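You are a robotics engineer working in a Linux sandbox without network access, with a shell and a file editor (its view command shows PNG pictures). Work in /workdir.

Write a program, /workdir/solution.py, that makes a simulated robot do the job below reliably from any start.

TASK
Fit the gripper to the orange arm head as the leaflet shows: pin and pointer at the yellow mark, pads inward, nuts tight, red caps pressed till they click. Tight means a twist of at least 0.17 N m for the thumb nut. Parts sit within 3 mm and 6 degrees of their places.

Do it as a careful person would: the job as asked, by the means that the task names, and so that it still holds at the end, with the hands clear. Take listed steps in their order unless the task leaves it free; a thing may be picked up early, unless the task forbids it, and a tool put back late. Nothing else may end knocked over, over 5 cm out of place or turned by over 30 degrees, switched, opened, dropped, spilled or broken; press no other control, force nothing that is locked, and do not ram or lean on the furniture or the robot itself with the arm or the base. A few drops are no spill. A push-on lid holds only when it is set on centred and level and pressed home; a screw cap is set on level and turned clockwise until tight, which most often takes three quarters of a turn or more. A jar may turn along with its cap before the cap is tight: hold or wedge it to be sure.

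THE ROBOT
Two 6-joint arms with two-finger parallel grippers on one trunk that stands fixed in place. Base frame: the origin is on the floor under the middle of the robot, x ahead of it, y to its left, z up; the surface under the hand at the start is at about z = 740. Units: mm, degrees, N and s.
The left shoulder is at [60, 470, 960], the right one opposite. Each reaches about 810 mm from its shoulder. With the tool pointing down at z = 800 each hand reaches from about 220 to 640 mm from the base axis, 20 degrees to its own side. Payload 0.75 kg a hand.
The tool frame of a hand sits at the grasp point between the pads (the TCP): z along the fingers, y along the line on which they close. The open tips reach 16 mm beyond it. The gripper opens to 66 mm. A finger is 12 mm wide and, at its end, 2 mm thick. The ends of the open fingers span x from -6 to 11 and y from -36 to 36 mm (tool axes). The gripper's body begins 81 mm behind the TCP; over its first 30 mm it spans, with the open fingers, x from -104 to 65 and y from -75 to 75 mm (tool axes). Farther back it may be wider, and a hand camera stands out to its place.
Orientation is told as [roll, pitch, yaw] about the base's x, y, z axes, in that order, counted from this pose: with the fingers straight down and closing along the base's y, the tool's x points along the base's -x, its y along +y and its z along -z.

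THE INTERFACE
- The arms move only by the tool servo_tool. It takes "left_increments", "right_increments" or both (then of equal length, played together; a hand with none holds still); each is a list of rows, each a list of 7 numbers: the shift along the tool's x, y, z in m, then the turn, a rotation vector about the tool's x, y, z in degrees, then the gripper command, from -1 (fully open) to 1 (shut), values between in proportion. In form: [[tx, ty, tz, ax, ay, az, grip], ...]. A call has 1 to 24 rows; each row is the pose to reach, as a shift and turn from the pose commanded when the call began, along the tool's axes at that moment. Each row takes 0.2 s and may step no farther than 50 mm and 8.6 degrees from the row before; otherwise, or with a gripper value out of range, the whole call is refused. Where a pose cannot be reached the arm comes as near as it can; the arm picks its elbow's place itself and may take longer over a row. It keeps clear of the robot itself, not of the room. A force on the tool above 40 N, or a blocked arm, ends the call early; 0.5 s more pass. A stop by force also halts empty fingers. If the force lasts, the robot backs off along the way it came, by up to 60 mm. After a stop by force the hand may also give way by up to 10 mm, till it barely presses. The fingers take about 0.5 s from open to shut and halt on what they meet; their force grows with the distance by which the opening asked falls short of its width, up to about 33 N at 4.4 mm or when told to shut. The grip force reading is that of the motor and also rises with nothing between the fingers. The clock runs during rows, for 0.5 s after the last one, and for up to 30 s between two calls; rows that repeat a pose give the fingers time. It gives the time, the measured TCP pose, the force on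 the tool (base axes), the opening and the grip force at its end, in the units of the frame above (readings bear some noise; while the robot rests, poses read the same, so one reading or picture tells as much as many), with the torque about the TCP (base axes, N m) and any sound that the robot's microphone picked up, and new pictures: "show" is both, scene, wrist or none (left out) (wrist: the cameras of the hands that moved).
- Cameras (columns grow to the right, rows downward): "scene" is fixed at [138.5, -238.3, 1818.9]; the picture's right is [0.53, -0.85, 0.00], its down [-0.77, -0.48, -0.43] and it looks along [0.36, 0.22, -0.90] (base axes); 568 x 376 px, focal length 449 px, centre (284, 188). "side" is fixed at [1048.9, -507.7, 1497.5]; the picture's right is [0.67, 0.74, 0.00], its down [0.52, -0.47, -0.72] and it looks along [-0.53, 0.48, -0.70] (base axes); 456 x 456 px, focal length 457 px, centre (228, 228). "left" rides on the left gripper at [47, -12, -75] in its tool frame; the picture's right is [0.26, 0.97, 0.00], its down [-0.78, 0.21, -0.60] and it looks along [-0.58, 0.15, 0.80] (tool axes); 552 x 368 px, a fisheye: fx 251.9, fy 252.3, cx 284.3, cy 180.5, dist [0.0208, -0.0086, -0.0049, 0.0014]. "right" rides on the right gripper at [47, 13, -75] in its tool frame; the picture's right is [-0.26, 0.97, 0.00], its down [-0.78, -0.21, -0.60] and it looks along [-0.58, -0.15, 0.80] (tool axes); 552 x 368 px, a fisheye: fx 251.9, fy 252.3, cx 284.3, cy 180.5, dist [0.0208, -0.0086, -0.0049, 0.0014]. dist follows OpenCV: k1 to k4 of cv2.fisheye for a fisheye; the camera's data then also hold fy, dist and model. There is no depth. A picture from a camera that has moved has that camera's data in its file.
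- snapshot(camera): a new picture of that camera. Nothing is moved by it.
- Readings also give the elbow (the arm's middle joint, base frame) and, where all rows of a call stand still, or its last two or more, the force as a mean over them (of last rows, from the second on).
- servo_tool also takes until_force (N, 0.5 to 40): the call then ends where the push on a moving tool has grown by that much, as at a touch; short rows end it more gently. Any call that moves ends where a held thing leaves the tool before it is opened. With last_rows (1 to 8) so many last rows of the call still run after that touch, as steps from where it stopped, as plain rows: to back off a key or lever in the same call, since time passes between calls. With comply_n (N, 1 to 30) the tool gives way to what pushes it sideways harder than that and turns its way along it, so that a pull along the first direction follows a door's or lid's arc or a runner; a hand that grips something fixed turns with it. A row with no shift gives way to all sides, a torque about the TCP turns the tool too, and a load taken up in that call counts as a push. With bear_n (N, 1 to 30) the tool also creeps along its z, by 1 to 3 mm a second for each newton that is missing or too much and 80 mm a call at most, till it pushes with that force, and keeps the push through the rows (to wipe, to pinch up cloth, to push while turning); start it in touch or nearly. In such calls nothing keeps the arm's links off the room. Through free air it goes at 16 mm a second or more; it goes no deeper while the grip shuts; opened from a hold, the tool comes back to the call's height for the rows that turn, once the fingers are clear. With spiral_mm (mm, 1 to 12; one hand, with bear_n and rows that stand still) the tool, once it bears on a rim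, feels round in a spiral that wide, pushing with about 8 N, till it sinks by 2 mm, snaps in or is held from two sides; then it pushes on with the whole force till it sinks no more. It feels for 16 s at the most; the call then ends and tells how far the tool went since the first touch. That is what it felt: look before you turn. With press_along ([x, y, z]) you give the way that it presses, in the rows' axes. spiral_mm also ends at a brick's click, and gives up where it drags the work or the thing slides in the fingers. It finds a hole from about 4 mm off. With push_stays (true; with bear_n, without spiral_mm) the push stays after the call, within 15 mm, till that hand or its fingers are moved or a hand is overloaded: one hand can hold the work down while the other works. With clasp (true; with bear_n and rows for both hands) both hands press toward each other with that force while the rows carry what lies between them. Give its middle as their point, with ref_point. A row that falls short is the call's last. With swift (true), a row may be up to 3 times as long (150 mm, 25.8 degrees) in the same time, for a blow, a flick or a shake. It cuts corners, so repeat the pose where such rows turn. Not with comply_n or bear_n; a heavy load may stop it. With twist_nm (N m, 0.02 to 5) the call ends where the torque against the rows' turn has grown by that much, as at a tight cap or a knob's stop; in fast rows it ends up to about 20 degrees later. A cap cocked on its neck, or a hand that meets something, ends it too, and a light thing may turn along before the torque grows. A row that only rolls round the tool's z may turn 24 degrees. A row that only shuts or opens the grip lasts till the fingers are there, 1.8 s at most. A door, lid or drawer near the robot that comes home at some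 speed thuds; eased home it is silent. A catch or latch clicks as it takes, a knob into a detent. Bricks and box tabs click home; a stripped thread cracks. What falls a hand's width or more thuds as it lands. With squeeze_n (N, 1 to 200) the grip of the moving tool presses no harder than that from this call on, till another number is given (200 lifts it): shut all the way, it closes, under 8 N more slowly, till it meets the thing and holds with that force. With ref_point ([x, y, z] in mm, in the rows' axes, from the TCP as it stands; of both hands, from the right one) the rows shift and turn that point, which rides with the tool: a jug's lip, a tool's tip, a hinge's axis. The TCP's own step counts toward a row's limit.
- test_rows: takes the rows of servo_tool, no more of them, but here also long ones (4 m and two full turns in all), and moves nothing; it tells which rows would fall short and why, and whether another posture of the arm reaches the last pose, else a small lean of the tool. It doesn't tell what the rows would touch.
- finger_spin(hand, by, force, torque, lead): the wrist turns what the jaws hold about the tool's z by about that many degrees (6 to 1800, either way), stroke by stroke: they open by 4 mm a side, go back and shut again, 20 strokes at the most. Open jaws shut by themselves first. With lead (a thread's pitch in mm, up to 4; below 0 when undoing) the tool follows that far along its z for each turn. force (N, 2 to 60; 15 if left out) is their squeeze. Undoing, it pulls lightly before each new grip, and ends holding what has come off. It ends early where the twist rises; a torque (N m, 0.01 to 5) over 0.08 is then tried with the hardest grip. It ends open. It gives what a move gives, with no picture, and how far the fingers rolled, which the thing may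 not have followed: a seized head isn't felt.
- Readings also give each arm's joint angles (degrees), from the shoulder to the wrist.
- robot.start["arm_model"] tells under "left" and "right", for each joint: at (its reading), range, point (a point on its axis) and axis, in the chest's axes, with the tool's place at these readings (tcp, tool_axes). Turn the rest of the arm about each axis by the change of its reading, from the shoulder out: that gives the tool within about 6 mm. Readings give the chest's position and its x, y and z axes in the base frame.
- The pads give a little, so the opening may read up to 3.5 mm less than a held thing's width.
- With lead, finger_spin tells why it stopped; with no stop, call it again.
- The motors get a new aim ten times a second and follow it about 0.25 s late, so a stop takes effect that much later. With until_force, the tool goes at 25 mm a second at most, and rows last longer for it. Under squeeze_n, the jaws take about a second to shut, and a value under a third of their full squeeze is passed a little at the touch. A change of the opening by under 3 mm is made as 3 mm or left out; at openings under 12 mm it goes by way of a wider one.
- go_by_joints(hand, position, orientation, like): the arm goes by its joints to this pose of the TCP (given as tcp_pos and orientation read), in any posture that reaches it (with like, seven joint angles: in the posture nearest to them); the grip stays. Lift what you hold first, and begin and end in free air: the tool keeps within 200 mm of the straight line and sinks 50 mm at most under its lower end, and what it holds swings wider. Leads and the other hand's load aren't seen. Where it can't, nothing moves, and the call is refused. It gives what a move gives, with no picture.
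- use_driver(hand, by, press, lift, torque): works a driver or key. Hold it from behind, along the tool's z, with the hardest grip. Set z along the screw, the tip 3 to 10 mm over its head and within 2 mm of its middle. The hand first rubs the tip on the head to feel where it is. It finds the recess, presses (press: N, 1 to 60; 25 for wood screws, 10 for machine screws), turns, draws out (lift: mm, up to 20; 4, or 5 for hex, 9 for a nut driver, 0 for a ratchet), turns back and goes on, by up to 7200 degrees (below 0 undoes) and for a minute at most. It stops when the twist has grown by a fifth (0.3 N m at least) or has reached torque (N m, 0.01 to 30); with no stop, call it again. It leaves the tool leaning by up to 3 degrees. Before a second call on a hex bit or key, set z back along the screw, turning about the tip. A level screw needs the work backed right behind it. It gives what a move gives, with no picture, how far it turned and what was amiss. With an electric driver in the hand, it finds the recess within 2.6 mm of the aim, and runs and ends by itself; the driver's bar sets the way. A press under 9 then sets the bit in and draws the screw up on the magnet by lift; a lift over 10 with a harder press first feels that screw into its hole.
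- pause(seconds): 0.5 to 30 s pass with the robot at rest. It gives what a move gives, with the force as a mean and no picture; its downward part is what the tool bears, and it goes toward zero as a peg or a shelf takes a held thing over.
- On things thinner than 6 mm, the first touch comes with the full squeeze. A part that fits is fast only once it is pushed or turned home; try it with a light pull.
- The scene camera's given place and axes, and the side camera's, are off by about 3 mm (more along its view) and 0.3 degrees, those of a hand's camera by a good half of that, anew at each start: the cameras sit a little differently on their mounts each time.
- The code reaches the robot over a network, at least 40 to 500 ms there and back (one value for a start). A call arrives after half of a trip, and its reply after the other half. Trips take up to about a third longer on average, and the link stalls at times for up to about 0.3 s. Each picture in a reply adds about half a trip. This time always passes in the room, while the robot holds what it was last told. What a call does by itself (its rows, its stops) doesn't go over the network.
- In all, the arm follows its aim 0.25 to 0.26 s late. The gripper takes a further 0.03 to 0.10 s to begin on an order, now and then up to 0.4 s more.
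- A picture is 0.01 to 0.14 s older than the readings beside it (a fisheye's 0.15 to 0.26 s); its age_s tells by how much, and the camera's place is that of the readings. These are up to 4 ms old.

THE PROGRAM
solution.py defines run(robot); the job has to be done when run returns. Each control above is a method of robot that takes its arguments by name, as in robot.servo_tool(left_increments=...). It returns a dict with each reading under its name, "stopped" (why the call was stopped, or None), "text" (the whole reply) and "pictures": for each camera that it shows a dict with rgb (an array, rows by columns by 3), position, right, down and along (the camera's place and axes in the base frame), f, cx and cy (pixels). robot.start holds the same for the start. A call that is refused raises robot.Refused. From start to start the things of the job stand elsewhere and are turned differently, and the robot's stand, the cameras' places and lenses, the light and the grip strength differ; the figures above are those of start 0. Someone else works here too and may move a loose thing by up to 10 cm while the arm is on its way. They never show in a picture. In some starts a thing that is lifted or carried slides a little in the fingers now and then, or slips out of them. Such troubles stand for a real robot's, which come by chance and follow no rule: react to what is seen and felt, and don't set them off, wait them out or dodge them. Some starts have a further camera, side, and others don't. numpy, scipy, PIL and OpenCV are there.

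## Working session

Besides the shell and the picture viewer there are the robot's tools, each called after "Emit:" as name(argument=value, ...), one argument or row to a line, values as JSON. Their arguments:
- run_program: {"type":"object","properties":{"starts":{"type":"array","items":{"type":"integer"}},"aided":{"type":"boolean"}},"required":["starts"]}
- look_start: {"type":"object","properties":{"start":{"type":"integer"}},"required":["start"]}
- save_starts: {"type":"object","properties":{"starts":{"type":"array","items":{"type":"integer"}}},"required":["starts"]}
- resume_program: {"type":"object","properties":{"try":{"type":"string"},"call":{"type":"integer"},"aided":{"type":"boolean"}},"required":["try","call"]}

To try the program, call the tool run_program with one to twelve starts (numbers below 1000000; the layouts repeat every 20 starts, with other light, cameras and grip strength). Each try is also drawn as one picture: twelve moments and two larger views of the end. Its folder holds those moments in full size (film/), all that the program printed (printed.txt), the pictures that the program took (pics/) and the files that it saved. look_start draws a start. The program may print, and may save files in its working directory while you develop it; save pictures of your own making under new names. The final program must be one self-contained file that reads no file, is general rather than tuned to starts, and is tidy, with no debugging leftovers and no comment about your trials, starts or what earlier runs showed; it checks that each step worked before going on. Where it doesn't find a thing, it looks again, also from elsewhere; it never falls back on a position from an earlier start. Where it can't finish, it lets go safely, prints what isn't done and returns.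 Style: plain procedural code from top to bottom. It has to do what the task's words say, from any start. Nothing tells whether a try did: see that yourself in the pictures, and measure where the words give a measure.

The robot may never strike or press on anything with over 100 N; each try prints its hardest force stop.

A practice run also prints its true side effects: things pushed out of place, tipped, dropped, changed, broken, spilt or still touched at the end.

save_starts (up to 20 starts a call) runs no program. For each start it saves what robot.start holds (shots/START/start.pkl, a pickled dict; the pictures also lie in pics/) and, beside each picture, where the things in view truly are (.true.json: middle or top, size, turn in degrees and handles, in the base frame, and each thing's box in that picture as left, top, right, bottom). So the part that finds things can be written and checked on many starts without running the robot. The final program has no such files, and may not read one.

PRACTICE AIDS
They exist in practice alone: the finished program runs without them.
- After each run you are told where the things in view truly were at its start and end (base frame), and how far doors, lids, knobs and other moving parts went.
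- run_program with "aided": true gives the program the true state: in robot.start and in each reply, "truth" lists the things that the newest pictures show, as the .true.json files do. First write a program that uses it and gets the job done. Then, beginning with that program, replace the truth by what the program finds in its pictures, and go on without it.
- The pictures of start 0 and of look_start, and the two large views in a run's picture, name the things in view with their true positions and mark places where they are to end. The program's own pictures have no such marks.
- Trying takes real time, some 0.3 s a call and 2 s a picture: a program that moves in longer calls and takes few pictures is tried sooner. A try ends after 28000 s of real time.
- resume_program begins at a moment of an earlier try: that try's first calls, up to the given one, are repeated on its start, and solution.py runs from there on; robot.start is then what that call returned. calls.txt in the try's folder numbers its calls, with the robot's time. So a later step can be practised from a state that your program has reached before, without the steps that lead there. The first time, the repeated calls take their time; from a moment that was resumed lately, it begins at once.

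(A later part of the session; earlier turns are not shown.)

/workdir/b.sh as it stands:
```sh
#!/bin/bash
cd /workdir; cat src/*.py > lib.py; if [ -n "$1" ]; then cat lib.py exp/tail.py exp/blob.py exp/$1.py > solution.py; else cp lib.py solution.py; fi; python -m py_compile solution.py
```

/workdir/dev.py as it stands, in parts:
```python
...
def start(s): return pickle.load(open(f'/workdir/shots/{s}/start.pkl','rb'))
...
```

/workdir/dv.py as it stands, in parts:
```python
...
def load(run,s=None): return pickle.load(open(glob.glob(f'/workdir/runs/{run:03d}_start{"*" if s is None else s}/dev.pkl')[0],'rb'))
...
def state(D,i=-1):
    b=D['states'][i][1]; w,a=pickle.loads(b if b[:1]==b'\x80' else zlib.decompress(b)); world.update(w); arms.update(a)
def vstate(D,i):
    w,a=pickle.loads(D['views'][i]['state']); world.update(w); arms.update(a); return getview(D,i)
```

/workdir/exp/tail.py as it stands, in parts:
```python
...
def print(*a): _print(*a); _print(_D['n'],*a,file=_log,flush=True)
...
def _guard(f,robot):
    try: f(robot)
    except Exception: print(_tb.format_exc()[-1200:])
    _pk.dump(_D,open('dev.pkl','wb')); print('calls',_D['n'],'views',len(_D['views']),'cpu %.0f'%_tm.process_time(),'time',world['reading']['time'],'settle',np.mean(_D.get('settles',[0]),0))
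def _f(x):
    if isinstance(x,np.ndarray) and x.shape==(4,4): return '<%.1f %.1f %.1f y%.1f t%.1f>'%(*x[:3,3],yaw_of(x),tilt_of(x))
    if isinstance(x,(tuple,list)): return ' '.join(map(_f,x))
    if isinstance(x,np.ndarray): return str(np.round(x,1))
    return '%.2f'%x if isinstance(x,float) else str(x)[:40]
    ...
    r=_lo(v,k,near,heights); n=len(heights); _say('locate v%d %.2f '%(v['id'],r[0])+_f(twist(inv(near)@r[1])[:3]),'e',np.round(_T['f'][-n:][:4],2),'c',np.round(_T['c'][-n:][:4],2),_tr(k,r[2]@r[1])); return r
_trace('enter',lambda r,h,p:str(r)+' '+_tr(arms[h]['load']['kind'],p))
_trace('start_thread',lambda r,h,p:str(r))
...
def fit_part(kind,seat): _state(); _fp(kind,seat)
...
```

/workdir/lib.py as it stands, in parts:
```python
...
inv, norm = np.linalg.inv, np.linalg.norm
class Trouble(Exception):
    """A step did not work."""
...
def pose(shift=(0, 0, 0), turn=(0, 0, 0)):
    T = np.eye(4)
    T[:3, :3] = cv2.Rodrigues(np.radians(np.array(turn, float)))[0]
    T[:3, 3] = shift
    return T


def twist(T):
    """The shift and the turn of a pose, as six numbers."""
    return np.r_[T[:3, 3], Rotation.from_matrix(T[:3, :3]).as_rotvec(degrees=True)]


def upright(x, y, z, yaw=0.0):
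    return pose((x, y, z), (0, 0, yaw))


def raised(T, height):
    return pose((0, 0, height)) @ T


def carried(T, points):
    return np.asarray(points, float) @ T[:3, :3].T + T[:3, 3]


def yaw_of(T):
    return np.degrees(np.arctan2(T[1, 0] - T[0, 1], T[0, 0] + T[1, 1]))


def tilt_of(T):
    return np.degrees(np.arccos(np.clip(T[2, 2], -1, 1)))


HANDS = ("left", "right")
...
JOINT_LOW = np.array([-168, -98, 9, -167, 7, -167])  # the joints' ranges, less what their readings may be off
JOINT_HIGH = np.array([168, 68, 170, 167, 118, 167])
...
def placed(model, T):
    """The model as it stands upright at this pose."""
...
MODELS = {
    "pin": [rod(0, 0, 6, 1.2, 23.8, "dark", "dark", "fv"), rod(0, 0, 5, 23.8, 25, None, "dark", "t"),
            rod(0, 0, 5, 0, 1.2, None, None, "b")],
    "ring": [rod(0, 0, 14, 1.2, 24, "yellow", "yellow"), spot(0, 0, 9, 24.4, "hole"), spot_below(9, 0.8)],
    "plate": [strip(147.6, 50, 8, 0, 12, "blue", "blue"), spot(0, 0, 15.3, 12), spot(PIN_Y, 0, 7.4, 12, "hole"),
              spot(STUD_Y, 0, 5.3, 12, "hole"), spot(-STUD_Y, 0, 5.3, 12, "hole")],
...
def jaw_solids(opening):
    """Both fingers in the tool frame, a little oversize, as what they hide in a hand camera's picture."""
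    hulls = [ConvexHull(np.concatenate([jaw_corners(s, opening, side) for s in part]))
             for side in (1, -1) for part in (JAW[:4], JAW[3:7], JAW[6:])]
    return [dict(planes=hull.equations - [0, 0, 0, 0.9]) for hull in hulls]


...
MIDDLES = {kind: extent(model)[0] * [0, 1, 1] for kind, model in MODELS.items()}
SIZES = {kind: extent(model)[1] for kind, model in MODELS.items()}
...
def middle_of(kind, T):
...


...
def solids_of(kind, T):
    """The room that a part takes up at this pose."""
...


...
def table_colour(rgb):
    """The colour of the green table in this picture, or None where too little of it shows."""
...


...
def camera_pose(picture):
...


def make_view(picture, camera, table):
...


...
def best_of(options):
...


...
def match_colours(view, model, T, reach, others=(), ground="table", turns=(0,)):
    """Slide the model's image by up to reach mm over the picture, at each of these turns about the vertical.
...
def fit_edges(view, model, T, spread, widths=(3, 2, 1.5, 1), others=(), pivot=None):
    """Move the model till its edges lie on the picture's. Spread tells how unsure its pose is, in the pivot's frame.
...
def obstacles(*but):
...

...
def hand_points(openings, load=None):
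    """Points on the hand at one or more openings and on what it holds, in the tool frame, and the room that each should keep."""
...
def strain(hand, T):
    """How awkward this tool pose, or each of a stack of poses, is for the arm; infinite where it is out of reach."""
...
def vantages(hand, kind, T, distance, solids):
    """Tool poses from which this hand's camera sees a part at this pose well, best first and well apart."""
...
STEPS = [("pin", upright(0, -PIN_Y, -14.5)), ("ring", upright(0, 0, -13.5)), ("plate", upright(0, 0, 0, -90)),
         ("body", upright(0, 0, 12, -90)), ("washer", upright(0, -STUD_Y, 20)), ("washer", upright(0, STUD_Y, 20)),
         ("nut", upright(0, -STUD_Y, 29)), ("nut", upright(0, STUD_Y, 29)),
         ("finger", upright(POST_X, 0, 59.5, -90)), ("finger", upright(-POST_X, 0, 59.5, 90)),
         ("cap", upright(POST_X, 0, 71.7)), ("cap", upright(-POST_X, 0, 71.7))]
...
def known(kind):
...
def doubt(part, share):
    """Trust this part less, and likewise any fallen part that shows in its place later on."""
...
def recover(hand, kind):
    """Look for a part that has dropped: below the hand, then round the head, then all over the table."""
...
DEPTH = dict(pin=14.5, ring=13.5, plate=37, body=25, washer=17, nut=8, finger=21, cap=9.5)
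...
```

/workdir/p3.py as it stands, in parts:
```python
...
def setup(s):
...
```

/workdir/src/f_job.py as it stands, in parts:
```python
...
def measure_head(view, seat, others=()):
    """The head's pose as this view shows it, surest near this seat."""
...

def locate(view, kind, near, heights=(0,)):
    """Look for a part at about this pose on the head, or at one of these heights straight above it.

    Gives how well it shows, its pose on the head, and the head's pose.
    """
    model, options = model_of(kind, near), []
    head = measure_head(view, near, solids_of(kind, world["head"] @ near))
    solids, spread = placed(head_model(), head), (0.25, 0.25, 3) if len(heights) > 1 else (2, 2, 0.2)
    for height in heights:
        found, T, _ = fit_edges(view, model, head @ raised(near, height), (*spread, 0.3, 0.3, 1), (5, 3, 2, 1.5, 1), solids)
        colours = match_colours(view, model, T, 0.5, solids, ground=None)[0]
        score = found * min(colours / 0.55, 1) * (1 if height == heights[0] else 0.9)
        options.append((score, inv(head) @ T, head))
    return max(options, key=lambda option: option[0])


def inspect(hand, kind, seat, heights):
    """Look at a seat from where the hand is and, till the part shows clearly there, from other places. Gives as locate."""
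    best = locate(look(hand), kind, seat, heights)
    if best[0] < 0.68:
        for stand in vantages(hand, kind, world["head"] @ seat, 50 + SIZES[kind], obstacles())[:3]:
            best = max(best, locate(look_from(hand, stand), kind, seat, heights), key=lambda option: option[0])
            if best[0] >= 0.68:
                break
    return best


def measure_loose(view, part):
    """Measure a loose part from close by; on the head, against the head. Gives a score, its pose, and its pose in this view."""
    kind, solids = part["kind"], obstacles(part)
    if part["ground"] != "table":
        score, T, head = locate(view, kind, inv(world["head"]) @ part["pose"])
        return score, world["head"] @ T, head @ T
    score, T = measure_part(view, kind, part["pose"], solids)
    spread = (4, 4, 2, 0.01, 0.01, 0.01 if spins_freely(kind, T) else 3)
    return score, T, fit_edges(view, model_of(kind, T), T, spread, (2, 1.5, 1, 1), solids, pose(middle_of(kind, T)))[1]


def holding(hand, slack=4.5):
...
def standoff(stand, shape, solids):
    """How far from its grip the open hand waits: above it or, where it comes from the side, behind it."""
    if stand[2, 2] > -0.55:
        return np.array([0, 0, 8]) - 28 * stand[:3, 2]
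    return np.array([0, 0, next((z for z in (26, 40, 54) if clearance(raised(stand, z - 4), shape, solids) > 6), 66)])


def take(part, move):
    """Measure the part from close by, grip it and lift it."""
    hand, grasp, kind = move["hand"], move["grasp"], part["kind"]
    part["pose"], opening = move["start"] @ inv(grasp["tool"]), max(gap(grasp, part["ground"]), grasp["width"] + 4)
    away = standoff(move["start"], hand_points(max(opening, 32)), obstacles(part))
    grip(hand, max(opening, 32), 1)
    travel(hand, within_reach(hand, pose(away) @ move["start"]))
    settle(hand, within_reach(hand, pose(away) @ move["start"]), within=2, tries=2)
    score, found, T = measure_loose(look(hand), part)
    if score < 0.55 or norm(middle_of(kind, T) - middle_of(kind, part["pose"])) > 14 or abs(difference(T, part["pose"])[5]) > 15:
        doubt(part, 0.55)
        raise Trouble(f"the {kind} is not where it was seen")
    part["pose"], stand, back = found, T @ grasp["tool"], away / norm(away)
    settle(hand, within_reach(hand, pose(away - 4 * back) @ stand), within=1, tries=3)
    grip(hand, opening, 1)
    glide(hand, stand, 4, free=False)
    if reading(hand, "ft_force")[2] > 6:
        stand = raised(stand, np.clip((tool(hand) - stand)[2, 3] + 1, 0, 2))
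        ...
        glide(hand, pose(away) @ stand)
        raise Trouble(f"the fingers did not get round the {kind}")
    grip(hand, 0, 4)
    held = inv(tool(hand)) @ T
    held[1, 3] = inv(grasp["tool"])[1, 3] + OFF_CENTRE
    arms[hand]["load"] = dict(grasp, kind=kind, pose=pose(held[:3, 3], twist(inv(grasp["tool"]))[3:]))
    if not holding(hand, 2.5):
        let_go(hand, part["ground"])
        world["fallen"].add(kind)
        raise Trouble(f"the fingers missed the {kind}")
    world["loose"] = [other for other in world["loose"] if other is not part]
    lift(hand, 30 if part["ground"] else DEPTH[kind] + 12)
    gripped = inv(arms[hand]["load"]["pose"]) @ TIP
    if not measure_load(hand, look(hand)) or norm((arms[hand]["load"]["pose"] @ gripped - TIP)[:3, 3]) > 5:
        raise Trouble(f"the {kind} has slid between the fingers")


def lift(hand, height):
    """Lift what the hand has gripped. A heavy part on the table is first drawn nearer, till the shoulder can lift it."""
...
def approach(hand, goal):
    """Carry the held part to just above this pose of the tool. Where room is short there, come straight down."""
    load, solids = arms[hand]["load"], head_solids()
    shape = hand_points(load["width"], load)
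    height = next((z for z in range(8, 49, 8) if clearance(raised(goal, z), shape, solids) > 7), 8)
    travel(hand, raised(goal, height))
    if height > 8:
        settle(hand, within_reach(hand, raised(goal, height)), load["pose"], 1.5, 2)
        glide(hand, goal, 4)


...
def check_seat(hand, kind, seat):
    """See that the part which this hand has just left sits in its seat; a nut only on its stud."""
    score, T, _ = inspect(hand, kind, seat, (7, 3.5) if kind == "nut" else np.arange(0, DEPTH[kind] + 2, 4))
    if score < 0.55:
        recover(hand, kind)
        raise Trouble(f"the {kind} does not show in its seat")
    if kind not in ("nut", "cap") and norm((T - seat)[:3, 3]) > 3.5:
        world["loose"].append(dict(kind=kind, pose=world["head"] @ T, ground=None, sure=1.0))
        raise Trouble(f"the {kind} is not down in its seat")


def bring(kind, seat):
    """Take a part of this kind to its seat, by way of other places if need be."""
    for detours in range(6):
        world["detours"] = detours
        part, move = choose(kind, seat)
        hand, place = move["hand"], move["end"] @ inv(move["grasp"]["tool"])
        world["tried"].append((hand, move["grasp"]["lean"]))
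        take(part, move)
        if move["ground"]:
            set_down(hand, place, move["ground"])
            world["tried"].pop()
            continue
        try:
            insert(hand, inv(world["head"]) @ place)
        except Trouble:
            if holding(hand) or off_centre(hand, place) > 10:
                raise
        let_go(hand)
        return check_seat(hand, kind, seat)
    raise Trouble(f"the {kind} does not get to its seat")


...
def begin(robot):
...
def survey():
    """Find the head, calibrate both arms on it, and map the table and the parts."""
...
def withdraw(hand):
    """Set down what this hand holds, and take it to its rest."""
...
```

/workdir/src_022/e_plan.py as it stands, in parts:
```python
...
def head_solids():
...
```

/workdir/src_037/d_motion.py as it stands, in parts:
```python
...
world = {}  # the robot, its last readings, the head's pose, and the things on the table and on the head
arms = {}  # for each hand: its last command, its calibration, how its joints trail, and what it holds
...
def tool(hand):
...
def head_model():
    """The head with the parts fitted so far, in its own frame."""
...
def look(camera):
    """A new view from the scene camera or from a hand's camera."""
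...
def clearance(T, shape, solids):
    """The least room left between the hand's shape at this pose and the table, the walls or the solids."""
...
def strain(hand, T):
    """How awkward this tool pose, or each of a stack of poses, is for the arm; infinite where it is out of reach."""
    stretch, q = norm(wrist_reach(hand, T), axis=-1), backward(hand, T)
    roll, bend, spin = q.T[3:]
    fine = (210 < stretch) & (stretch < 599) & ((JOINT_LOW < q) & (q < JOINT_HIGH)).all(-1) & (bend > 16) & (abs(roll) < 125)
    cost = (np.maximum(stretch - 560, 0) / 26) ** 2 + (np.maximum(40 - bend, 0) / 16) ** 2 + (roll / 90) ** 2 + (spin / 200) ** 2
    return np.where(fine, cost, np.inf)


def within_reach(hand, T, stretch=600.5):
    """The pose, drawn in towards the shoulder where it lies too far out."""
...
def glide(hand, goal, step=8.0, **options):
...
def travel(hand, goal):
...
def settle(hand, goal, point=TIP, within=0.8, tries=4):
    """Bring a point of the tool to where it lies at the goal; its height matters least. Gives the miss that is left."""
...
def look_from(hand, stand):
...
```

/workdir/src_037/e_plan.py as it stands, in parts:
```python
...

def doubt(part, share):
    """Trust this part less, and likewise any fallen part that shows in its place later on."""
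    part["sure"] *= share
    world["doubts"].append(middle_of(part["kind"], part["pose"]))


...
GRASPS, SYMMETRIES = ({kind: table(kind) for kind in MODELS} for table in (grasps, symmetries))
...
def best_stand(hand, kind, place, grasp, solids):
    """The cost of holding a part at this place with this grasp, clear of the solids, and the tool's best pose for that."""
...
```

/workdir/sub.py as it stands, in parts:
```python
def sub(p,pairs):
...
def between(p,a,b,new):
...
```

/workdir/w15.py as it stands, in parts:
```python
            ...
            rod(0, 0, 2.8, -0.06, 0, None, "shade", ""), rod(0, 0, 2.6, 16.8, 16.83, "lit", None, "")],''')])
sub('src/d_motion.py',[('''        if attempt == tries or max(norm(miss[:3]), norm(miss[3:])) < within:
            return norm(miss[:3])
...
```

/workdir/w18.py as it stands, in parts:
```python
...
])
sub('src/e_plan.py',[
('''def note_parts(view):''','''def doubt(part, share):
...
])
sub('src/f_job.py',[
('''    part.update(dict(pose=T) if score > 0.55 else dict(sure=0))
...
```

View /workdir/view/a.png

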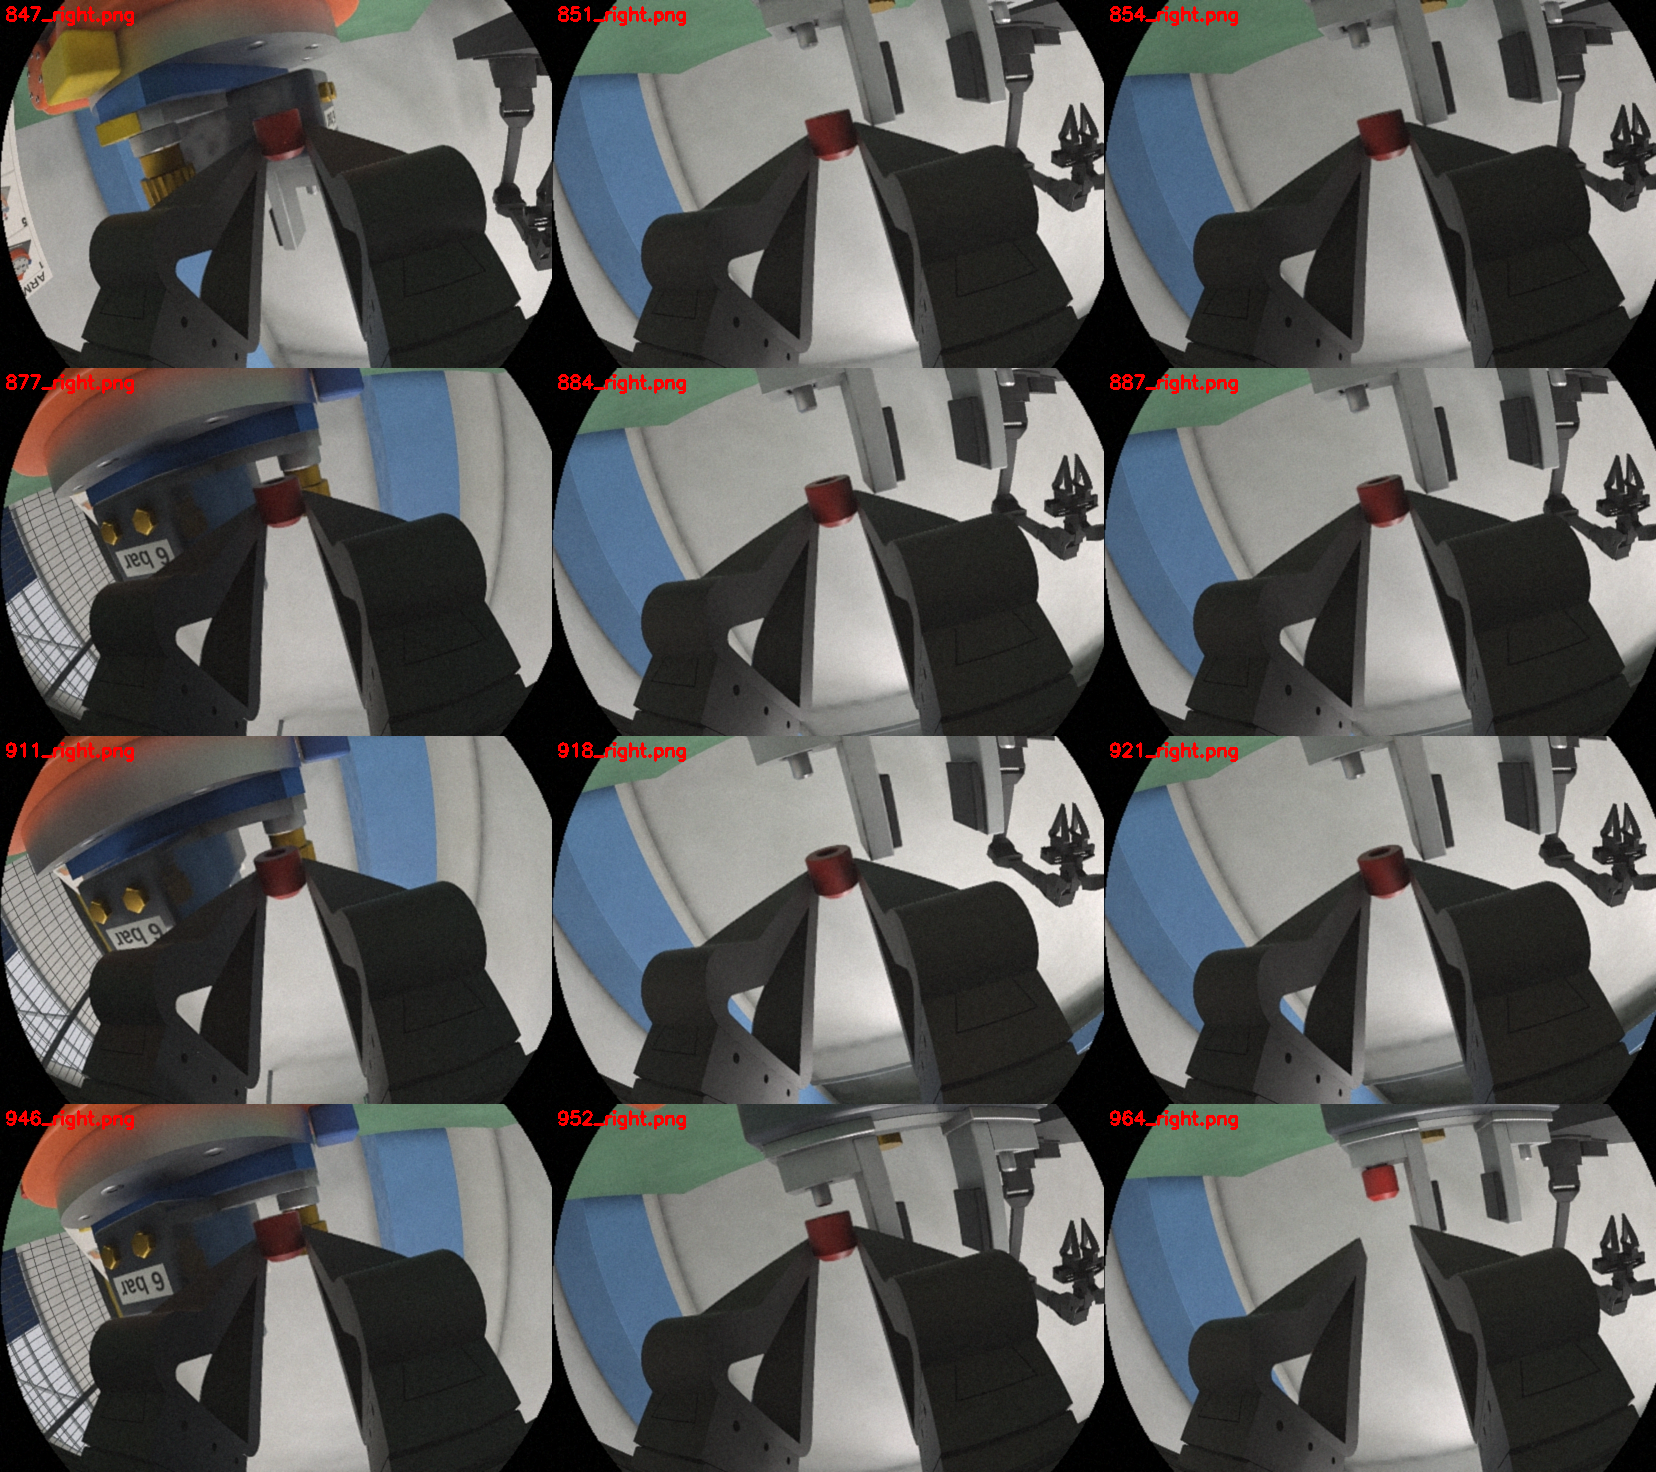

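```bash
cd /workdir && export OMP_NUM_THREADS=1 && cat sub.py && python - <<'E'
from sub import *
sub('src/f_job.py',[
('''def locate(view, kind, near, heights=(0,)):
''','''def fit_on_head(view, model, T, spread, solids):
    """Fit a part on the head, from about this pose. Gives how well it shows, and its pose."""
    found, T, _ = fit_edges(view, model, T, spread, (5, 3, 2, 1.5, 1), solids)
    return found * min(match_colours(view, model, T, 0.5, solids, ground=None)[0] / 0.55, 1), T


def locate(view, kind, near, heights=(0,)):
'''),
('''        found, T, _ = fit_edges(view, model, head @ raised(near, height), (*spread, 0.3, 0.3, 1), (5, 3, 2, 1.5, 1), solids)
        colours = match_colours(view, model, T, 0.5, solids, ground=None)[0]
        score = found * min(colours / 0.55, 1) * (1 if height == heights[0] else 0.9)
        options.append((score, inv(head) @ T, head))
    return max(options, key=lambda option: option[0])
''','''        score, T = fit_on_head(view, model, head @ raised(near, height), (*spread, 0.3, 0.3, 1), solids)
        options.append((score * (1 if height == heights[0] else 0.9), inv(head) @ T, head))
    return best_of(options)


def locate_cocked(view, kind, near):
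    """Look for a part that is jammed askew at about this pose on the head. Gives as locate, with the pose set upright."""
    head, middle = measure_head(view, near, solids_of(kind, world["head"] @ near)), pose(MIDDLES[kind])
    solids, tilt = placed(head_model(), head), min(15, 250 / SIZES[kind])
    starts = [head @ near @ middle @ pose(turn=carried(upright(0, 0, 0, way), (tilt, 0, 0))) @ inv(middle) for way in range(0, 360, 45)]
    score, T = best_of(fit_on_head(view, MODELS[kind], T, (1.5, 1.5, 3, tilt / 3, tilt / 3, 1), solids) for T in starts)
    return score, upright(*middle_of(kind, inv(head) @ T), yaw_of(near)) @ inv(middle), head
'''),
('''            best = max(best, locate(look_from(hand, stand), kind, seat, heights), key=lambda option: option[0])
''','''            best = best_of([best, locate(look_from(hand, stand), kind, seat, heights)])
'''),
('''        score, T, head = locate(view, kind, inv(world["head"]) @ part["pose"])
''','''        score, T, head = (locate_cocked if part.get("cocked") else locate)(view, kind, inv(world["head"]) @ part["pose"])
'''),
('''        world["fallen"].add(kind)
        raise Trouble(f"the fingers missed''','''        world["fallen"].add(kind)
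        doubt(part, 0.55)
        raise Trouble(f"the fingers missed'''),
('''    """Carry the held part to just above this pose of the tool. Where room is short there, come straight down."""
''','''    """Carry the held part to just above this pose of the tool. Where room is short there, come in straight from farther off."""
'''),
('''    height = next((z for z in range(8, 49, 8) if clearance(raised(goal, z), shape, solids) > 7), 8)
    travel(hand, raised(goal, height))
    if height > 8:
        settle(hand, within_reach(hand, raised(goal, height)), load["pose"], 1.5, 2)
        glide(hand, goal, 4)
''','''    if clearance(raised(goal, 8), shape, solids) > 7:
        return travel(hand, raised(goal, 8))
    wait = within_reach(hand, pose(standoff(goal, shape, solids)) @ goal)
    travel(hand, wait)
    settle(hand, wait, load["pose"], 1.5, 2)
    glide(hand, goal, 4)
'''),
('''    """How far from its grip the open hand waits: above it or, where it comes from the side, behind it."""''',
'''    """How far from a tool pose the hand waits: above it or, where it comes from the side, behind it."""'''),
('''    if score < 0.55:
        recover(hand, kind)
        raise Trouble(f"the {kind} does not show in its seat")
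    if kind not in ("nut", "cap") and norm((T - seat)[:3, 3]) > 3.5:
        world["loose"].append(dict(kind=kind, pose=world["head"] @ T, ground=None, sure=1.0))
''','''    cocked = score < 0.55
    if cocked:
        score, T, _ = locate_cocked(look(hand), kind, raised(seat, 0.6 * DEPTH[kind]))
    if score < 0.55:
        recover(hand, kind)
        raise Trouble(f"the {kind} does not show in its seat")
    if kind not in ("nut", "cap") and (cocked or norm((T - seat)[:3, 3]) > 3.5):
        world["loose"].append(dict(kind=kind, pose=world["head"] @ T, ground=None, sure=1.0, cocked=cocked))
'''),
])
sub('src/d_motion.py',[
('''((JOINT_LOW < q) & (q < JOINT_HIGH)).all(-1) & (bend > 16) & (abs(roll) < 125)''','''((JOINT_LOW < q) & (q < JOINT_HIGH + 2.3)).all(-1) & (bend > 10) & (abs(roll) < 125)'''),
('''    return np.where(fine, cost, np.inf)
''','''    last_resort = ((q > JOINT_HIGH).any(-1) | (bend < 16)) * (40 + 5 * np.maximum(q - JOINT_HIGH, 0).sum(-1))
    return np.where(fine, cost + last_resort, np.inf)
'''),
])
E
./b.sh; cat > z22.py <<'E'
from dv import *
import json
D=load(34,234); state(D,1); print(world['head'][:3,3],len(world['fitted']))
seat=STEPS[1][1]; ims=[]
for n in (169,173,176,179,186,190,194,198,204,209,212):
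    p=json.load(open(f'runs/037_start254/pics/{n}_left.json')); p['rgb']=cv2.imread(f'runs/037_start254/pics/{n}_left.png')[...,::-1].copy()
    state(D,1); v=make_view(p,camera_pose(p),table_colour(p['rgb']) if table_colour(p['rgb']) is not None else g); g=table_colour(p['rgb']) if table_colour(p['rgb']) is not None else g
    v['green']=g; v['tool']=v['pose']@inv(arms['left']['given mount']); v['jaws']=jaw_solids(66 if n not in (169,198,212) else 36)
    model=head_model(); T=world['head']; axis=pose(v['pose'][:3,3])@pose(turn=twist(v['tool'])[3:])
    T=best_of(match_colours(v,model,axis@pose(turn=(0,0,t))@inv(axis)@T,30,ground=None) for t in (-6,-3,0,3,6))[1]
    f,T,_=fit_edges(v,model,T,(10,10,10,4,4,4),(8,6,4,3,2,1.5,1))
    fix=world['head']@inv(T); v['pose']=fix@v['pose']; v['tool']=fix@v['tool']
    a=locate(v,'ring',seat,np.arange(0,15.5,4)); b=locate_cocked(v,'ring',raised(seat,8.1)); c=locate_cocked(v,'ring',b[1])
    print(n,'head %.2f up %.2f'%(f,a[0]),twist(inv(seat)@a[1])[:3],'cocked %.2f'%b[0],twist(inv(seat)@b[1])[:3],'again %.2f'%c[0],twist(inv(seat)@c[1])[:3])
E
python z22.py; python z20.py | cut -c1-200 | head -6
```

```text
def sub(p,pairs):
    p='/workdir/'+p; s=open(p).read()
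    for a,b in pairs:
        assert s.count(a)==1,(p,a,s.count(a)); s=s.replace(a,b)
    open(p,'w').write(s)
def between(p,a,b,new):
    p='/workdir/'+p; s=open(p).read(); assert s.count(a)==1,(a,s.count(a)); i=s.index(a); j=s.index(b,i) if b else len(s)
    open(p,'w').write(s[:i]+new+s[j:])
[490.64  70.98 839.7 ] 1
169 head 0.87 up 0.27 [-0.26  0.18  4.37] cocked 0.62 [-0.2   0.89  7.42] again 0.64 [ 0.18 -0.74  5.13]
173 head 0.87 up 0.37 [-0.08 -0.08 -0.53] cocked 0.64 [-1.31 -0.93  4.95] again 0.63 [-2.73 -1.05  5.  ]
176 head 0.87 up 0.30 [-0.07 -0.    8.21] cocked 0.88 [-2.67 -0.76  7.44] again 0.86 [-2.71 -1.33  6.96]
179 head 0.91 up 0.54 [-0.    0.    4.97] cocked 0.62 [0.41 0.82 4.76] again 0.63 [ 0.06 -0.2   4.82]
186 head 0.88 up 0.41 [-0.05 -0.02 -0.68] cocked 0.66 [-1.64 -0.92  5.85] again 0.65 [-2.6  -0.12  6.18]
190 head 0.86 up 0.36 [ 0.05 -0.04  1.57] cocked 0.64 [0.18 1.88 4.58] again 0.67 [0.06 1.86 4.54]
194 head 0.89 up 0.30 [-0.03  0.01  8.23] cocked 0.92 [-2.5  -0.5   7.54] again 0.90 [-2.58 -0.18  7.38]
198 head 0.81 up 0.26 [-0.01 -0.02  1.93] cocked 0.64 [-1.64 -1.17  6.21] again 0.66 [-1.89 -1.71  5.4 ]
204 head 0.88 up 0.32 [ 0.04 -0.02  8.23] cocked 0.86 [-2.73 -0.67  7.47] again 0.92 [-2.62 -0.24  7.47]
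209 head 0.87 up 0.36 [ 0.06 -0.07  1.55] cocked 0.66 [0.54 2.34 3.95] again 0.69 [0.54 2.3  3.79]
212 head 0.90 up 0.19 [-0.08 -0.    3.59] cocked 0.46 [-0.29 -0.06  4.43] again 0.49 [-0.43  0.26  4.01]
236 wall [84.0, 84.0, 87.544189453125] 37.108523403271576
  36 []
  42 []
  48 []
  54 [(-25, np.float64(49.8), np.float64(14.0), np.float64(20.0)), (-20, np.float64(30.0), np.float64(14.0), np.float64(15.9))]
  60 []
```

```bash
cd /workdir && export OMP_NUM_THREADS=1 && python - <<'E'
s=open('z22.py').read()
i=s.index("    a=locate(")
s=s[:i]+'''    kind='ring'; near=raised(seat,8.1); head=measure_head(v,near,solids_of(kind,world['head']@near)); middle=pose(MIDDLES[kind]); solids=placed(head_model(),head); out=[]
    for tilts,piv,step,sp in (((14,),middle,45,(1.5,1.5,3,5,5,1)),((18,),np.eye(4),45,(1,1,2,5,5,1)),((10,20),pose((0,0,3)),30,(0.7,0.7,2,4,4,1)),((10,20),pose((0,0,3)),45,(0.5,0.5,1.5,4,4,1))):
        t0=time.process_time()
        sc,T=best_of(fit_on_head(v,MODELS[kind],head@near@piv@pose(turn=carried(upright(0,0,0,w),(t,0,0)))@inv(piv),sp,solids) for w in range(0,360,step) for t in tilts)
        out.append('%.2f t%.0f %s %.1fs'%(sc,tilt_of(T),np.round(middle_of(kind,inv(head)@T)-middle_of(kind,seat),1),time.process_time()-t0))
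    print(n,' | '.join(out))
'''
open('z23.py','w').write(s)
E
python z23.py
```

```text
[490.64  70.98 839.7 ] 1
169 0.63 t14 [ 0.  -0.7  5.1] 0.1s | 0.74 t20 [-3.1 -0.2  4.1] 0.1s | 0.74 t23 [-2.7 -0.2  4.3] 0.2s | 0.69 t22 [-2.9 -0.2  5.5] 0.2s
173 0.64 t21 [-1.3 -0.8  5.1] 0.1s | 0.61 t19 [-3.  -1.1  6. ] 0.1s | 0.69 t18 [-2.1 -0.4  6.4] 0.2s | 0.64 t15 [-2.6 -0.5  6.3] 0.2s
176 0.87 t21 [-2.7 -0.7  7.4] 0.1s | 0.86 t21 [-2.7 -0.9  7.3] 0.1s | 0.88 t21 [-2.7 -0.8  7.3] 0.3s | 0.88 t21 [-2.8 -0.7  7.4] 0.2s
179 0.63 t11 [0.3 0.8 4.9] 0.1s | 0.66 t16 [-2.8 -0.8  7. ] 0.1s | 0.71 t7 [-1.3  0.2  5.9] 0.3s | 0.67 t7 [-1.4  0.   6.2] 0.2s
186 0.62 t20 [-1.3 -0.7  4.9] 0.1s | 0.62 t15 [-2.5 -0.5  6.5] 0.1s | 0.67 t18 [-2.  -0.3  6.3] 0.3s | 0.66 t15 [-2.5 -0.4  6.3] 0.2s
190 0.64 t14 [0.3 1.9 4.5] 0.1s | 0.66 t18 [-3.4 -0.1  7.3] 0.1s | 0.71 t19 [-2.9  0.   7. ] 0.3s | 0.70 t19 [-2.9  0.1  7. ] 0.2s
194 0.92 t22 [-2.5 -0.5  7.6] 0.1s | 0.85 t21 [-3.  -1.3  6.8] 0.1s | 0.89 t22 [-2.7 -0.7  6.9] 0.3s | 0.88 t21 [-2.9 -0.9  7.1] 0.2s
198 0.66 t19 [-1.7 -1.1  6.4] 0.1s | 0.65 t20 [-3.2 -0.   7.7] 0.1s | 0.68 t21 [-2.9 -0.2  7.5] 0.3s | 0.66 t20 [-3.  -0.3  7.5] 0.2s
204 0.90 t21 [-2.6 -0.5  7.6] 0.1s | 0.86 t21 [-3.  -1.3  6.9] 0.1s | 0.88 t22 [-2.7 -0.6  6.9] 0.3s | 0.87 t21 [-2.9 -0.9  7.2] 0.2s
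209 0.66 t14 [0.6 2.3 3.9] 0.1s | 0.70 t17 [-3.3  0.   7.2] 0.1s | 0.70 t19 [-2.9  0.2  7. ] 0.3s | 0.70 t19 [-2.9  0.2  7. ] 0.2s
212 0.46 t15 [-0.3 -0.   4.7] 0.1s | 0.67 t22 [-3.  -0.9  4.2] 0.1s | 0.77 t22 [-2.6 -0.5  7.1] 0.3s | 0.74 t21 [-2.7 -0.6  6.9] 0.2s
```

```bash
cd /workdir && export OMP_NUM_THREADS=1 && python - <<'E'
from sub import *
between('src/f_job.py','def locate_cocked(','def inspect(','''def locate_cocked(view, kind, seat):
    """Look for a part that is jammed askew in this seat. Gives how well it shows, and an upright pose on the head to grip it by."""
    near, upper = raised(seat, 0.6 * DEPTH[kind]), pose(1.5 * MIDDLES[kind])
    head, most = measure_head(view, seat, solids_of(kind, world["head"] @ near)), min(20, 370 / SIZES[kind])
    solids, spread = placed(head_model(), head), (0.7, 0.7, 2, most / 5, most / 5, 1)
    tilts = [carried(upright(0, 0, 0, way), (tilt, 0, 0)) for tilt in (most / 2, most) for way in range(0, 360, 30)]
    score, T = best_of(fit_on_head(view, MODELS[kind], head @ near @ pose(turn=tilt), spread, solids) for tilt in tilts)
    return score, upright(*(inv(head) @ T @ upper)[:3, 3], yaw_of(seat)) @ inv(upper)


''')
sub('src/f_job.py',[
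('''    kind, solids = part["kind"], obstacles(part)
    if part["ground"] != "table":
        score, T, head = (locate_cocked if part.get("cocked") else locate)(view, kind, inv(world["head"]) @ part["pose"])
''','''    kind, solids, near = part["kind"], obstacles(part), inv(world["head"]) @ part["pose"]
    if part.get("cocked"):
        return 1.0, part["pose"], measure_head(view, near, solids_of(kind, part["pose"])) @ near
    if part["ground"] != "table":
        score, T, head = locate(view, kind, near)
'''),
('''        doubt(part, 0.55)
        raise Trouble(f"the fingers missed''','''        raise Trouble(f"the fingers missed'''),
('''        score, T, _ = locate_cocked(look(hand), kind, raised(seat, 0.6 * DEPTH[kind]))
''','''        score, T = locate_cocked(look(hand), kind, seat)
'''),
('''        take(part, move)
        if move["ground"]:
''','''        try:
            take(part, move)
        except Trouble:
            if part["ground"] or holding(hand):
                raise
            arms[hand]["load"] = None
            forget(part)
            return check_seat(hand, kind, seat)
        if move["ground"]:
'''),
('''    world["loose"] = [other for other in world["loose"] if other is not part]
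    lift(''','''    forget(part)
    lift('''),
('''    """Take a part of this kind to its seat, by way of other places if need be."""''',
'''    """Take a part of this kind to its seat, by way of other places if need be. One that was stuck there may slip in by itself."""'''),
])
sub('src/e_plan.py',[('''def doubt(part, share):''','''def forget(part):
    world["loose"] = [other for other in world["loose"] if other is not part]


def doubt(part, share):''')])
E
./b.sh; cat > z24.py <<'E'
# false positives of the cocked fit: views of an empty seat, and views of a seated part
from dv import *
import re
for run,s in ((34,234),(35,241)):
    D=load(run,s); log=open(glob.glob(f'runs/{run:03d}_start{s}/log.txt')[0]).read()
    ids=sorted(set(int(x) for x in re.findall(r'locate v(\d+)',log)))
    for i in ids:
        v=vstate(D,i); n=len(world['fitted']); out=[]
        for k in (n,n+1,n+2):
            if k<12:
                kind,seat=STEPS[k]; sc,T=locate_cocked(v,kind,seat); out.append('%s %.2f'%(kind,sc))
        print(i,' | '.join(out))
E
python z24.py; cat > z25.py <<'E'
from p3 import *
for s in (13,18,0,7,11,3):
    setup(s); world['loose']=[]
    for n in (10,11):
        world['fitted']=STEPS[:n]; kind,seat=STEPS[n]; so=head_solids(); place=dict(pose=world['head']@seat,ground=None); res=[]
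        for hand in HANDS:
            for g in GRASPS['cap']:
                c,st=best_stand(hand,kind,place,g,so)
                if np.isfinite(c): res.append((c,hand,g,st))
        for c,hand,g,st in sorted(res,key=lambda r:r[0])[:3]:
            L=dict(g,kind=kind,pose=inv(g['tool'])); shape=hand_points(L['width'],L); goal=raised(st,16.5); wait=within_reach(hand,pose(standoff(goal,shape,so))@goal)
            print(s,n,hand,g['lean'],'c%.1f yaw%.0f'%(c,np.degrees(np.arctan2(st[1,2],st[0,2]))),'above %.1f'%clearance(raised(goal,8),shape,so),'way',np.round([clearance(T,shape,so) for T in [wait]+between(wait,goal,6)],1),'strain %.1f'%strain(hand,wait))
E
python z25.py
```

```text
24 pin 0.78 | ring 0.08 | plate 0.03
29 ring 0.74 | plate 0.03 | body 0.09
34 plate 0.34 | body 0.03 | washer 0.24
39 body 0.44 | washer 0.41 | washer 0.34
46 washer 0.44 | washer 0.00 | nut 0.03
56 washer 0.67 | nut 0.00 | nut 0.05
61 nut 0.92 | nut 0.00 | finger 0.09
62 nut 0.84 | nut 0.02 | finger 0.19
63 nut 0.84 | nut 0.02 | finger 0.20
68 nut 0.95 | finger 0.00 | finger 0.41
69 nut 0.94 | finger 0.26 | finger 0.31
70 nut 0.85 | finger 0.00 | finger 0.19
81 finger 0.60 | finger 0.07 | cap 0.03
86 finger 0.50 | cap 0.02 | cap 0.02
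91 cap 0.04 | cap 0.03
92 cap 0.02 | cap 0.03
95 cap 0.77 | cap 0.76
100 cap 0.82
21 pin 0.59 | ring 0.09 | plate 0.04
22 pin 0.52 | ring 0.11 | plate 0.05
27 ring 0.74 | plate 0.04 | body 0.10
35 plate 0.48 | body 0.06 | washer 0.24
41 body 0.36 | washer 0.15 | washer 0.37
42 body 0.37 | washer 0.45 | washer 0.39
47 washer 0.63 | washer 0.00 | nut 0.03
52 washer 0.65 | nut 0.00 | nut 0.04
53 washer 0.69 | nut 0.00 | nut 0.07
54 washer 0.53 | nut 0.01 | nut 0.03
59 nut 0.89 | nut 0.19 | finger 0.01
60 nut 0.85 | nut 0.00 | finger 0.13
61 nut 0.82 | nut 0.00 | finger 0.04
66 nut 0.89 | finger 0.28 | finger 0.40
67 nut 0.85 | finger 0.40 | finger 0.25
68 nut 0.74 | finger 0.00 | finger 0.20
73 finger 0.53 | finger 0.08 | cap 0.03
78 finger 0.46 | cap 0.02 | cap 0.02
83 cap 0.03 | cap 0.00
84 cap 0.03 | cap 0.00
87 cap 0.77 | cap 0.08
88 cap 0.90 | cap 0.02
89 cap 0.90 | cap 0.04
90 cap 0.93 | cap 0.04
95 cap 0.86
13 10 right 78 c15.3 yaw95 above 0.2 way [11.2  6.8  5.5  4.6  3.1  1.6  0.1] strain 1.9
13 10 right 72 c15.5 yaw95 above 0.1 way [10.   6.3  4.9  3.4  2.4  1.4 -0.1] strain 2.0
13 10 right 84 c15.5 yaw95 above 0.2 way [12.   6.7  4.9  3.3  1.8  0.2] strain 1.9
13 11 right 30 c1.2 yaw30 above 6.4 way [6.4 6.4 6.4 6.4 6.4 6.1] strain 0.0
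13 11 right 36 c1.3 yaw30 above 6.4 way [6.4 6.4 6.4 6.4 6.4 6.4] strain 0.0
13 11 right 24 c1.3 yaw25 above 6.3 way [6.5 6.5 6.5 6.3 5.9 5.3] strain 0.5
18 10 right 78 c12.8 yaw100 above 1.2 way [11.7  8.1  6.6  5.6  4.2  2.6  1. ] strain 2.1
18 10 right 84 c12.9 yaw100 above 1.4 way [12.4  8.1  6.4  4.7  3.   1.2] strain 2.2
18 10 right 72 c13.0 yaw100 above 1.2 way [10.5  7.9  6.4  4.8  3.5  2.4  0.8] strain 2.3
18 11 right 18 c1.0 yaw15 above 6.8 way [6.8 6.8 6.8 6.8 6.6 5.9] strain 0.2
18 11 right 24 c1.1 yaw25 above 6.3 way [6.5 6.5 6.5 6.3 5.9 5.3] strain 0.0
18 11 right 30 c1.2 yaw30 above 6.4 way [6.4 6.4 6.4 6.4 6.4 6.1] strain 0.0
0 10 left 78 c9.7 yaw-105 above 2.3 way [12.4  9.8  8.2  6.6  5.4  3.7  2.1] strain 1.7
0 10 left 84 c9.8 yaw-105 above 2.5 way [12.9  9.8  8.   6.1  4.3  2.4] strain 1.7
0 10 left 72 c10.0 yaw-105 above 2.3 way [11.3  9.5  7.9  6.2  4.6  3.4  1.7] strain 1.7
0 11 left 24 c1.1 yaw-25 above 6.3 way [6.5 6.5 6.5 6.3 5.9 5.3] strain 0.0
0 11 left 30 c1.3 yaw-30 above 6.4 way [6.4 6.5 6.4 6.4 6.4 6.1] strain 0.0
0 11 right 30 c1.3 yaw30 above 6.4 way [6.4 6.4 6.4 6.4 6.4 6.1] strain 0.1
7 10 right 78 c9.2 yaw105 above 2.3 way [12.4  9.8  8.2  6.6  5.4  3.7  2.1] strain 1.5
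7 10 right 84 c9.3 yaw105 above 2.5 way [12.9  9.8  8.   6.1  4.3  2.4] strain 1.5
7 10 right 72 c9.4 yaw105 above 2.3 way [11.3  9.5  7.9  6.2  4.6  3.4  1.7] strain 1.5
7 11 right 18 c1.0 yaw15 above 6.8 way [6.8 6.8 6.8 6.8 6.6 5.9] strain 0.4
7 11 right 24 c1.1 yaw25 above 6.3 way [6.5 6.5 6.5 6.3 5.9 5.3] strain 0.0
7 11 right 30 c1.3 yaw30 above 6.4 way [6.4 6.4 6.4 6.4 6.4 6.1] strain 0.0
11 10 left 72 c6.4 yaw-110 above 3.2 way [12.7 11.   9.5  7.8  6.   4.5  2.8] strain 1.1
11 10 left 78 c6.5 yaw-110 above 3.4 way [13.1 11.6  9.9  8.2  6.6  5.   3.3] strain 1.2
11 10 left 84 c6.7 yaw-110 above 3.7 way [13.6 11.5  9.6  7.6  5.7  3.7] strain 1.3
11 11 left 18 c1.0 yaw-15 above 6.8 way [6.8 6.8 6.8 6.8 6.6 5.9] strain 0.0
11 11 left 12 c1.0 yaw-5 above 6.5 way [6.5 6.5 6.5 6.5 6.5 6.5] strain 0.1
11 11 left 24 c1.1 yaw-25 above 6.3 way [6.5 6.5 6.5 6.3 5.9 5.3] strain 0.0
3 10 left 66 c5.1 yaw-115 above 3.3 way [14.1 12.3 10.5  8.7  6.9  5.1  3.3] strain 0.8
3 10 left 60 c5.3 yaw-120 above 3.1 way [15.2 13.2 11.2  9.2  7.1  5.1  3.1] strain 1.4
3 10 left 72 c5.5 yaw-115 above 3.5 way [14.8 12.9 11.   9.1  7.3  5.4  3.5] strain 0.9
3 11 left 18 c1.0 yaw-15 above 6.8 way [6.8 6.8 6.8 6.8 6.6 5.9] strain 0.1
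3 11 left 12 c1.1 yaw-5 above 6.5 way [6.5 6.5 6.5 6.5 6.5 6.5] strain 0.1
3 11 left 24 c1.2 yaw-25 above 6.3 way [6.5 6.5 6.5 6.3 5.9 5.3] strain 0.1
```

```bash
cd /workdir && export OMP_NUM_THREADS=1 && sed -n 139,156p runs/037_start254/calls.txt | tr '\n' ';'; cat > exp/t16.py <<'E'
def _exp(robot):
    if robot.start['time']>100:
        begin(robot); survey(); world['fitted'].append(STEPS[0]); world['loose']=[p for p in world['loose'] if p['kind'] not in('pin','ring')]
        world.update(tried=[], doubts=[], searches=0, clicked=False); kind,seat=STEPS[1]
        look_from('left',vantages('left',kind,world['head']@seat,70,obstacles())[0])
        try: check_seat('left',kind,seat)
        except Trouble as t: print(t,[(_f(p['pose']),p.get('cocked')) for p in known(kind)])
        fit_part(kind,seat)
    else:
        begin(robot); survey()
        for kind,seat in STEPS[:2]: fit_part(kind,seat)
    for hand in HANDS: withdraw(hand)
def run(robot): _guard(_exp,robot)
E
sed -i "s/^_trace('enter'/_trace('locate_cocked',lambda r,v,k,s:'v%d '%v['id']+_f(r))\n_trace('enter'/" exp/tail.py; ./b.sh t16; timeout 300 python -u smoke.py 30 | tail -3
```

```text
139 302.6 s snapshot;140 308.4 s servo_tool;141 309.9 s servo_tool;142 310.3 s snapshot;143 314.2 s servo_tool;144 315.4 s servo_tool;145 315.9 s snapshot;146 322.0 s servo_tool;147 323.2 s servo_tool;148 323.6 s snapshot;149 327.6 s servo_tool;150 328.9 s servo_tool;151 329.3 s snapshot;152 338.0 s servo_tool;153 339.3 s servo_tool;154 339.8 s snapshot;155 344.1 s servo_tool;156 345.4 s servo_tool;smoke ok
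```

Emit:
resume_program(
  try="037_start254",
  call=151,
)

```text
start 254: the program ran to its end; ended at 330 s after 0 calls; force stops 0; side effects: none; picture: runs/038_start254/film.png
truly, at the start (base frame, mm): centring ring middle [349.0, 347.0, 752.0], turned -86.0 degrees; index pin middle [381.0, 226.0, 752.0], turned -139.0 degrees; adaptor plate middle [465.0, 332.0, 746.0], turned -92.0 degrees; gripper body middle [640.0, 406.0, 774.0], turned -61.0 degrees; thick washer middle [625.0, -108.0, 744.0], turned -159.0 degrees; gripper finger middle [348.0, -247.0, 767.0], turned 123.0 degrees; thick washer middle [537.0, -234.0, 744.0], turned 24.0 degrees; gripper finger middle [481.0, -118.0, 767.0], turned 128.0 degrees; thumb nut middle [440.0, -50.0, 752.0], turned -155.0 degrees; lock cap middle [548.0, -120.0, 748.0], turned 174.0 degrees; thumb nut middle [350.0, -138.0, 752.0], turned 111.0 degrees; lock cap middle [572.0, -79.0, 748.0], turned -140.0 degrees
truly, at the end (base frame, mm): centring ring middle [487.0, 70.0, 847.0], turned 110.0 degrees; index pin middle [490.0, 35.0, 838.0], turned 146.0 degrees; adaptor plate middle [465.0, 332.0, 746.0], turned -92.0 degrees; gripper body middle [640.0, 406.0, 774.0], turned -61.0 degrees; thick washer middle [625.0, -108.0, 744.0], turned -159.0 degrees; gripper finger middle [348.0, -247.0, 767.0], turned 123.0 degrees; thick washer middle [537.0, -234.0, 744.0], turned 24.0 degrees; gripper finger middle [481.0, -118.0, 767.0], turned 128.0 degrees; thumb nut middle [440.0, -50.0, 752.0], turned -155.0 degrees; lock cap middle [548.0, -120.0, 748.0], turned 174.0 degrees; thumb nut middle [350.0, -138.0, 752.0], turned 111.0 degrees; lock cap middle [572.0, -79.0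, 748.0], turned -140.0 degrees
Traceback (most recent call last):
  File "solution.py", line 1939, in _guard
    try: f(robot)
         ~^^^^^^^
  File "solution.py", line 2007, in _exp
    begin(robot); survey(); world['fitted'].append(STEPS[0]); world['loose']=[p for p in world['loose'] if p['kind'] not in('pin','ring')]
    ~~~~~^^^^^^^
  File "solution.py", line 1851, in begin
    mount = pose((47.15, -12.5 * SIDE[hand], -75.4), twist(inv(read_pose(hand)) @ camera_pose(robot.start["pictures"][hand]))[3:])
                                                                                              ~~~~~~~~~~~~~~~~~~~~~~~^^^^^^
KeyError: 'right'

calls 0 views 0 cpu 1 time 329.3 settle 0.0
```

Emit:
run_program(
  starts=[256],
)

```text
start 256: the program ran to its end; ended at 191 s after 106 calls; force stops 0; side effects: none; picture: runs/039_start256/film.png
truly, at the start (base frame, mm): centring ring middle [674.0, 218.0, 752.0], turned -167.0 degrees; index pin middle [278.0, 178.0, 752.0], turned -143.0 degrees; adaptor plate middle [350.0, 321.0, 746.0], turned 75.0 degrees; gripper body middle [508.0, 379.0, 774.0], turned -72.0 degrees; thick washer middle [293.0, -97.0, 744.0], turned -150.0 degrees; gripper finger middle [454.0, -100.0, 767.0], turned -9.0 degrees; thick washer middle [289.0, 89.0, 744.0], turned -144.0 degrees; gripper finger middle [490.0, -246.0, 767.0], turned -68.0 degrees; thumb nut middle [482.0, -150.0, 752.0], turned 1.0 degrees; lock cap middle [545.0, -81.0, 748.0], turned 135.0 degrees; thumb nut middle [323.0, -159.0, 752.0], turned 132.0 degrees; lock cap middle [632.0, -178.0, 748.0], turned -102.0 degrees
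truly, at the end (base frame, mm): centring ring middle [440.0, 70.0, 839.0], turned 148.0 degrees; index pin middle [440.0, 35.0, 838.0], turned 145.0 degrees; adaptor plate middle [350.0, 321.0, 746.0], turned 75.0 degrees; gripper body middle [508.0, 379.0, 774.0], turned -72.0 degrees; thick washer middle [293.0, -97.0, 744.0], turned -150.0 degrees; gripper finger middle [454.0, -100.0, 767.0], turned -9.0 degrees; thick washer middle [289.0, 89.0, 744.0], turned -144.0 degrees; gripper finger middle [490.0, -246.0, 767.0], turned -68.0 degrees; thumb nut middle [482.0, -150.0, 752.0], turned 1.0 degrees; lock cap middle [545.0, -81.0, 748.0], turned 135.0 degrees; thumb nut middle [323.0, -159.0, 752.0], turned 132.0 degrees; lock cap middle [632.0, -178.0, 748.0], turned -102.0 degrees
calls 106 views 27 cpu 31 time 191.2 settle [0.5  1.12]
```

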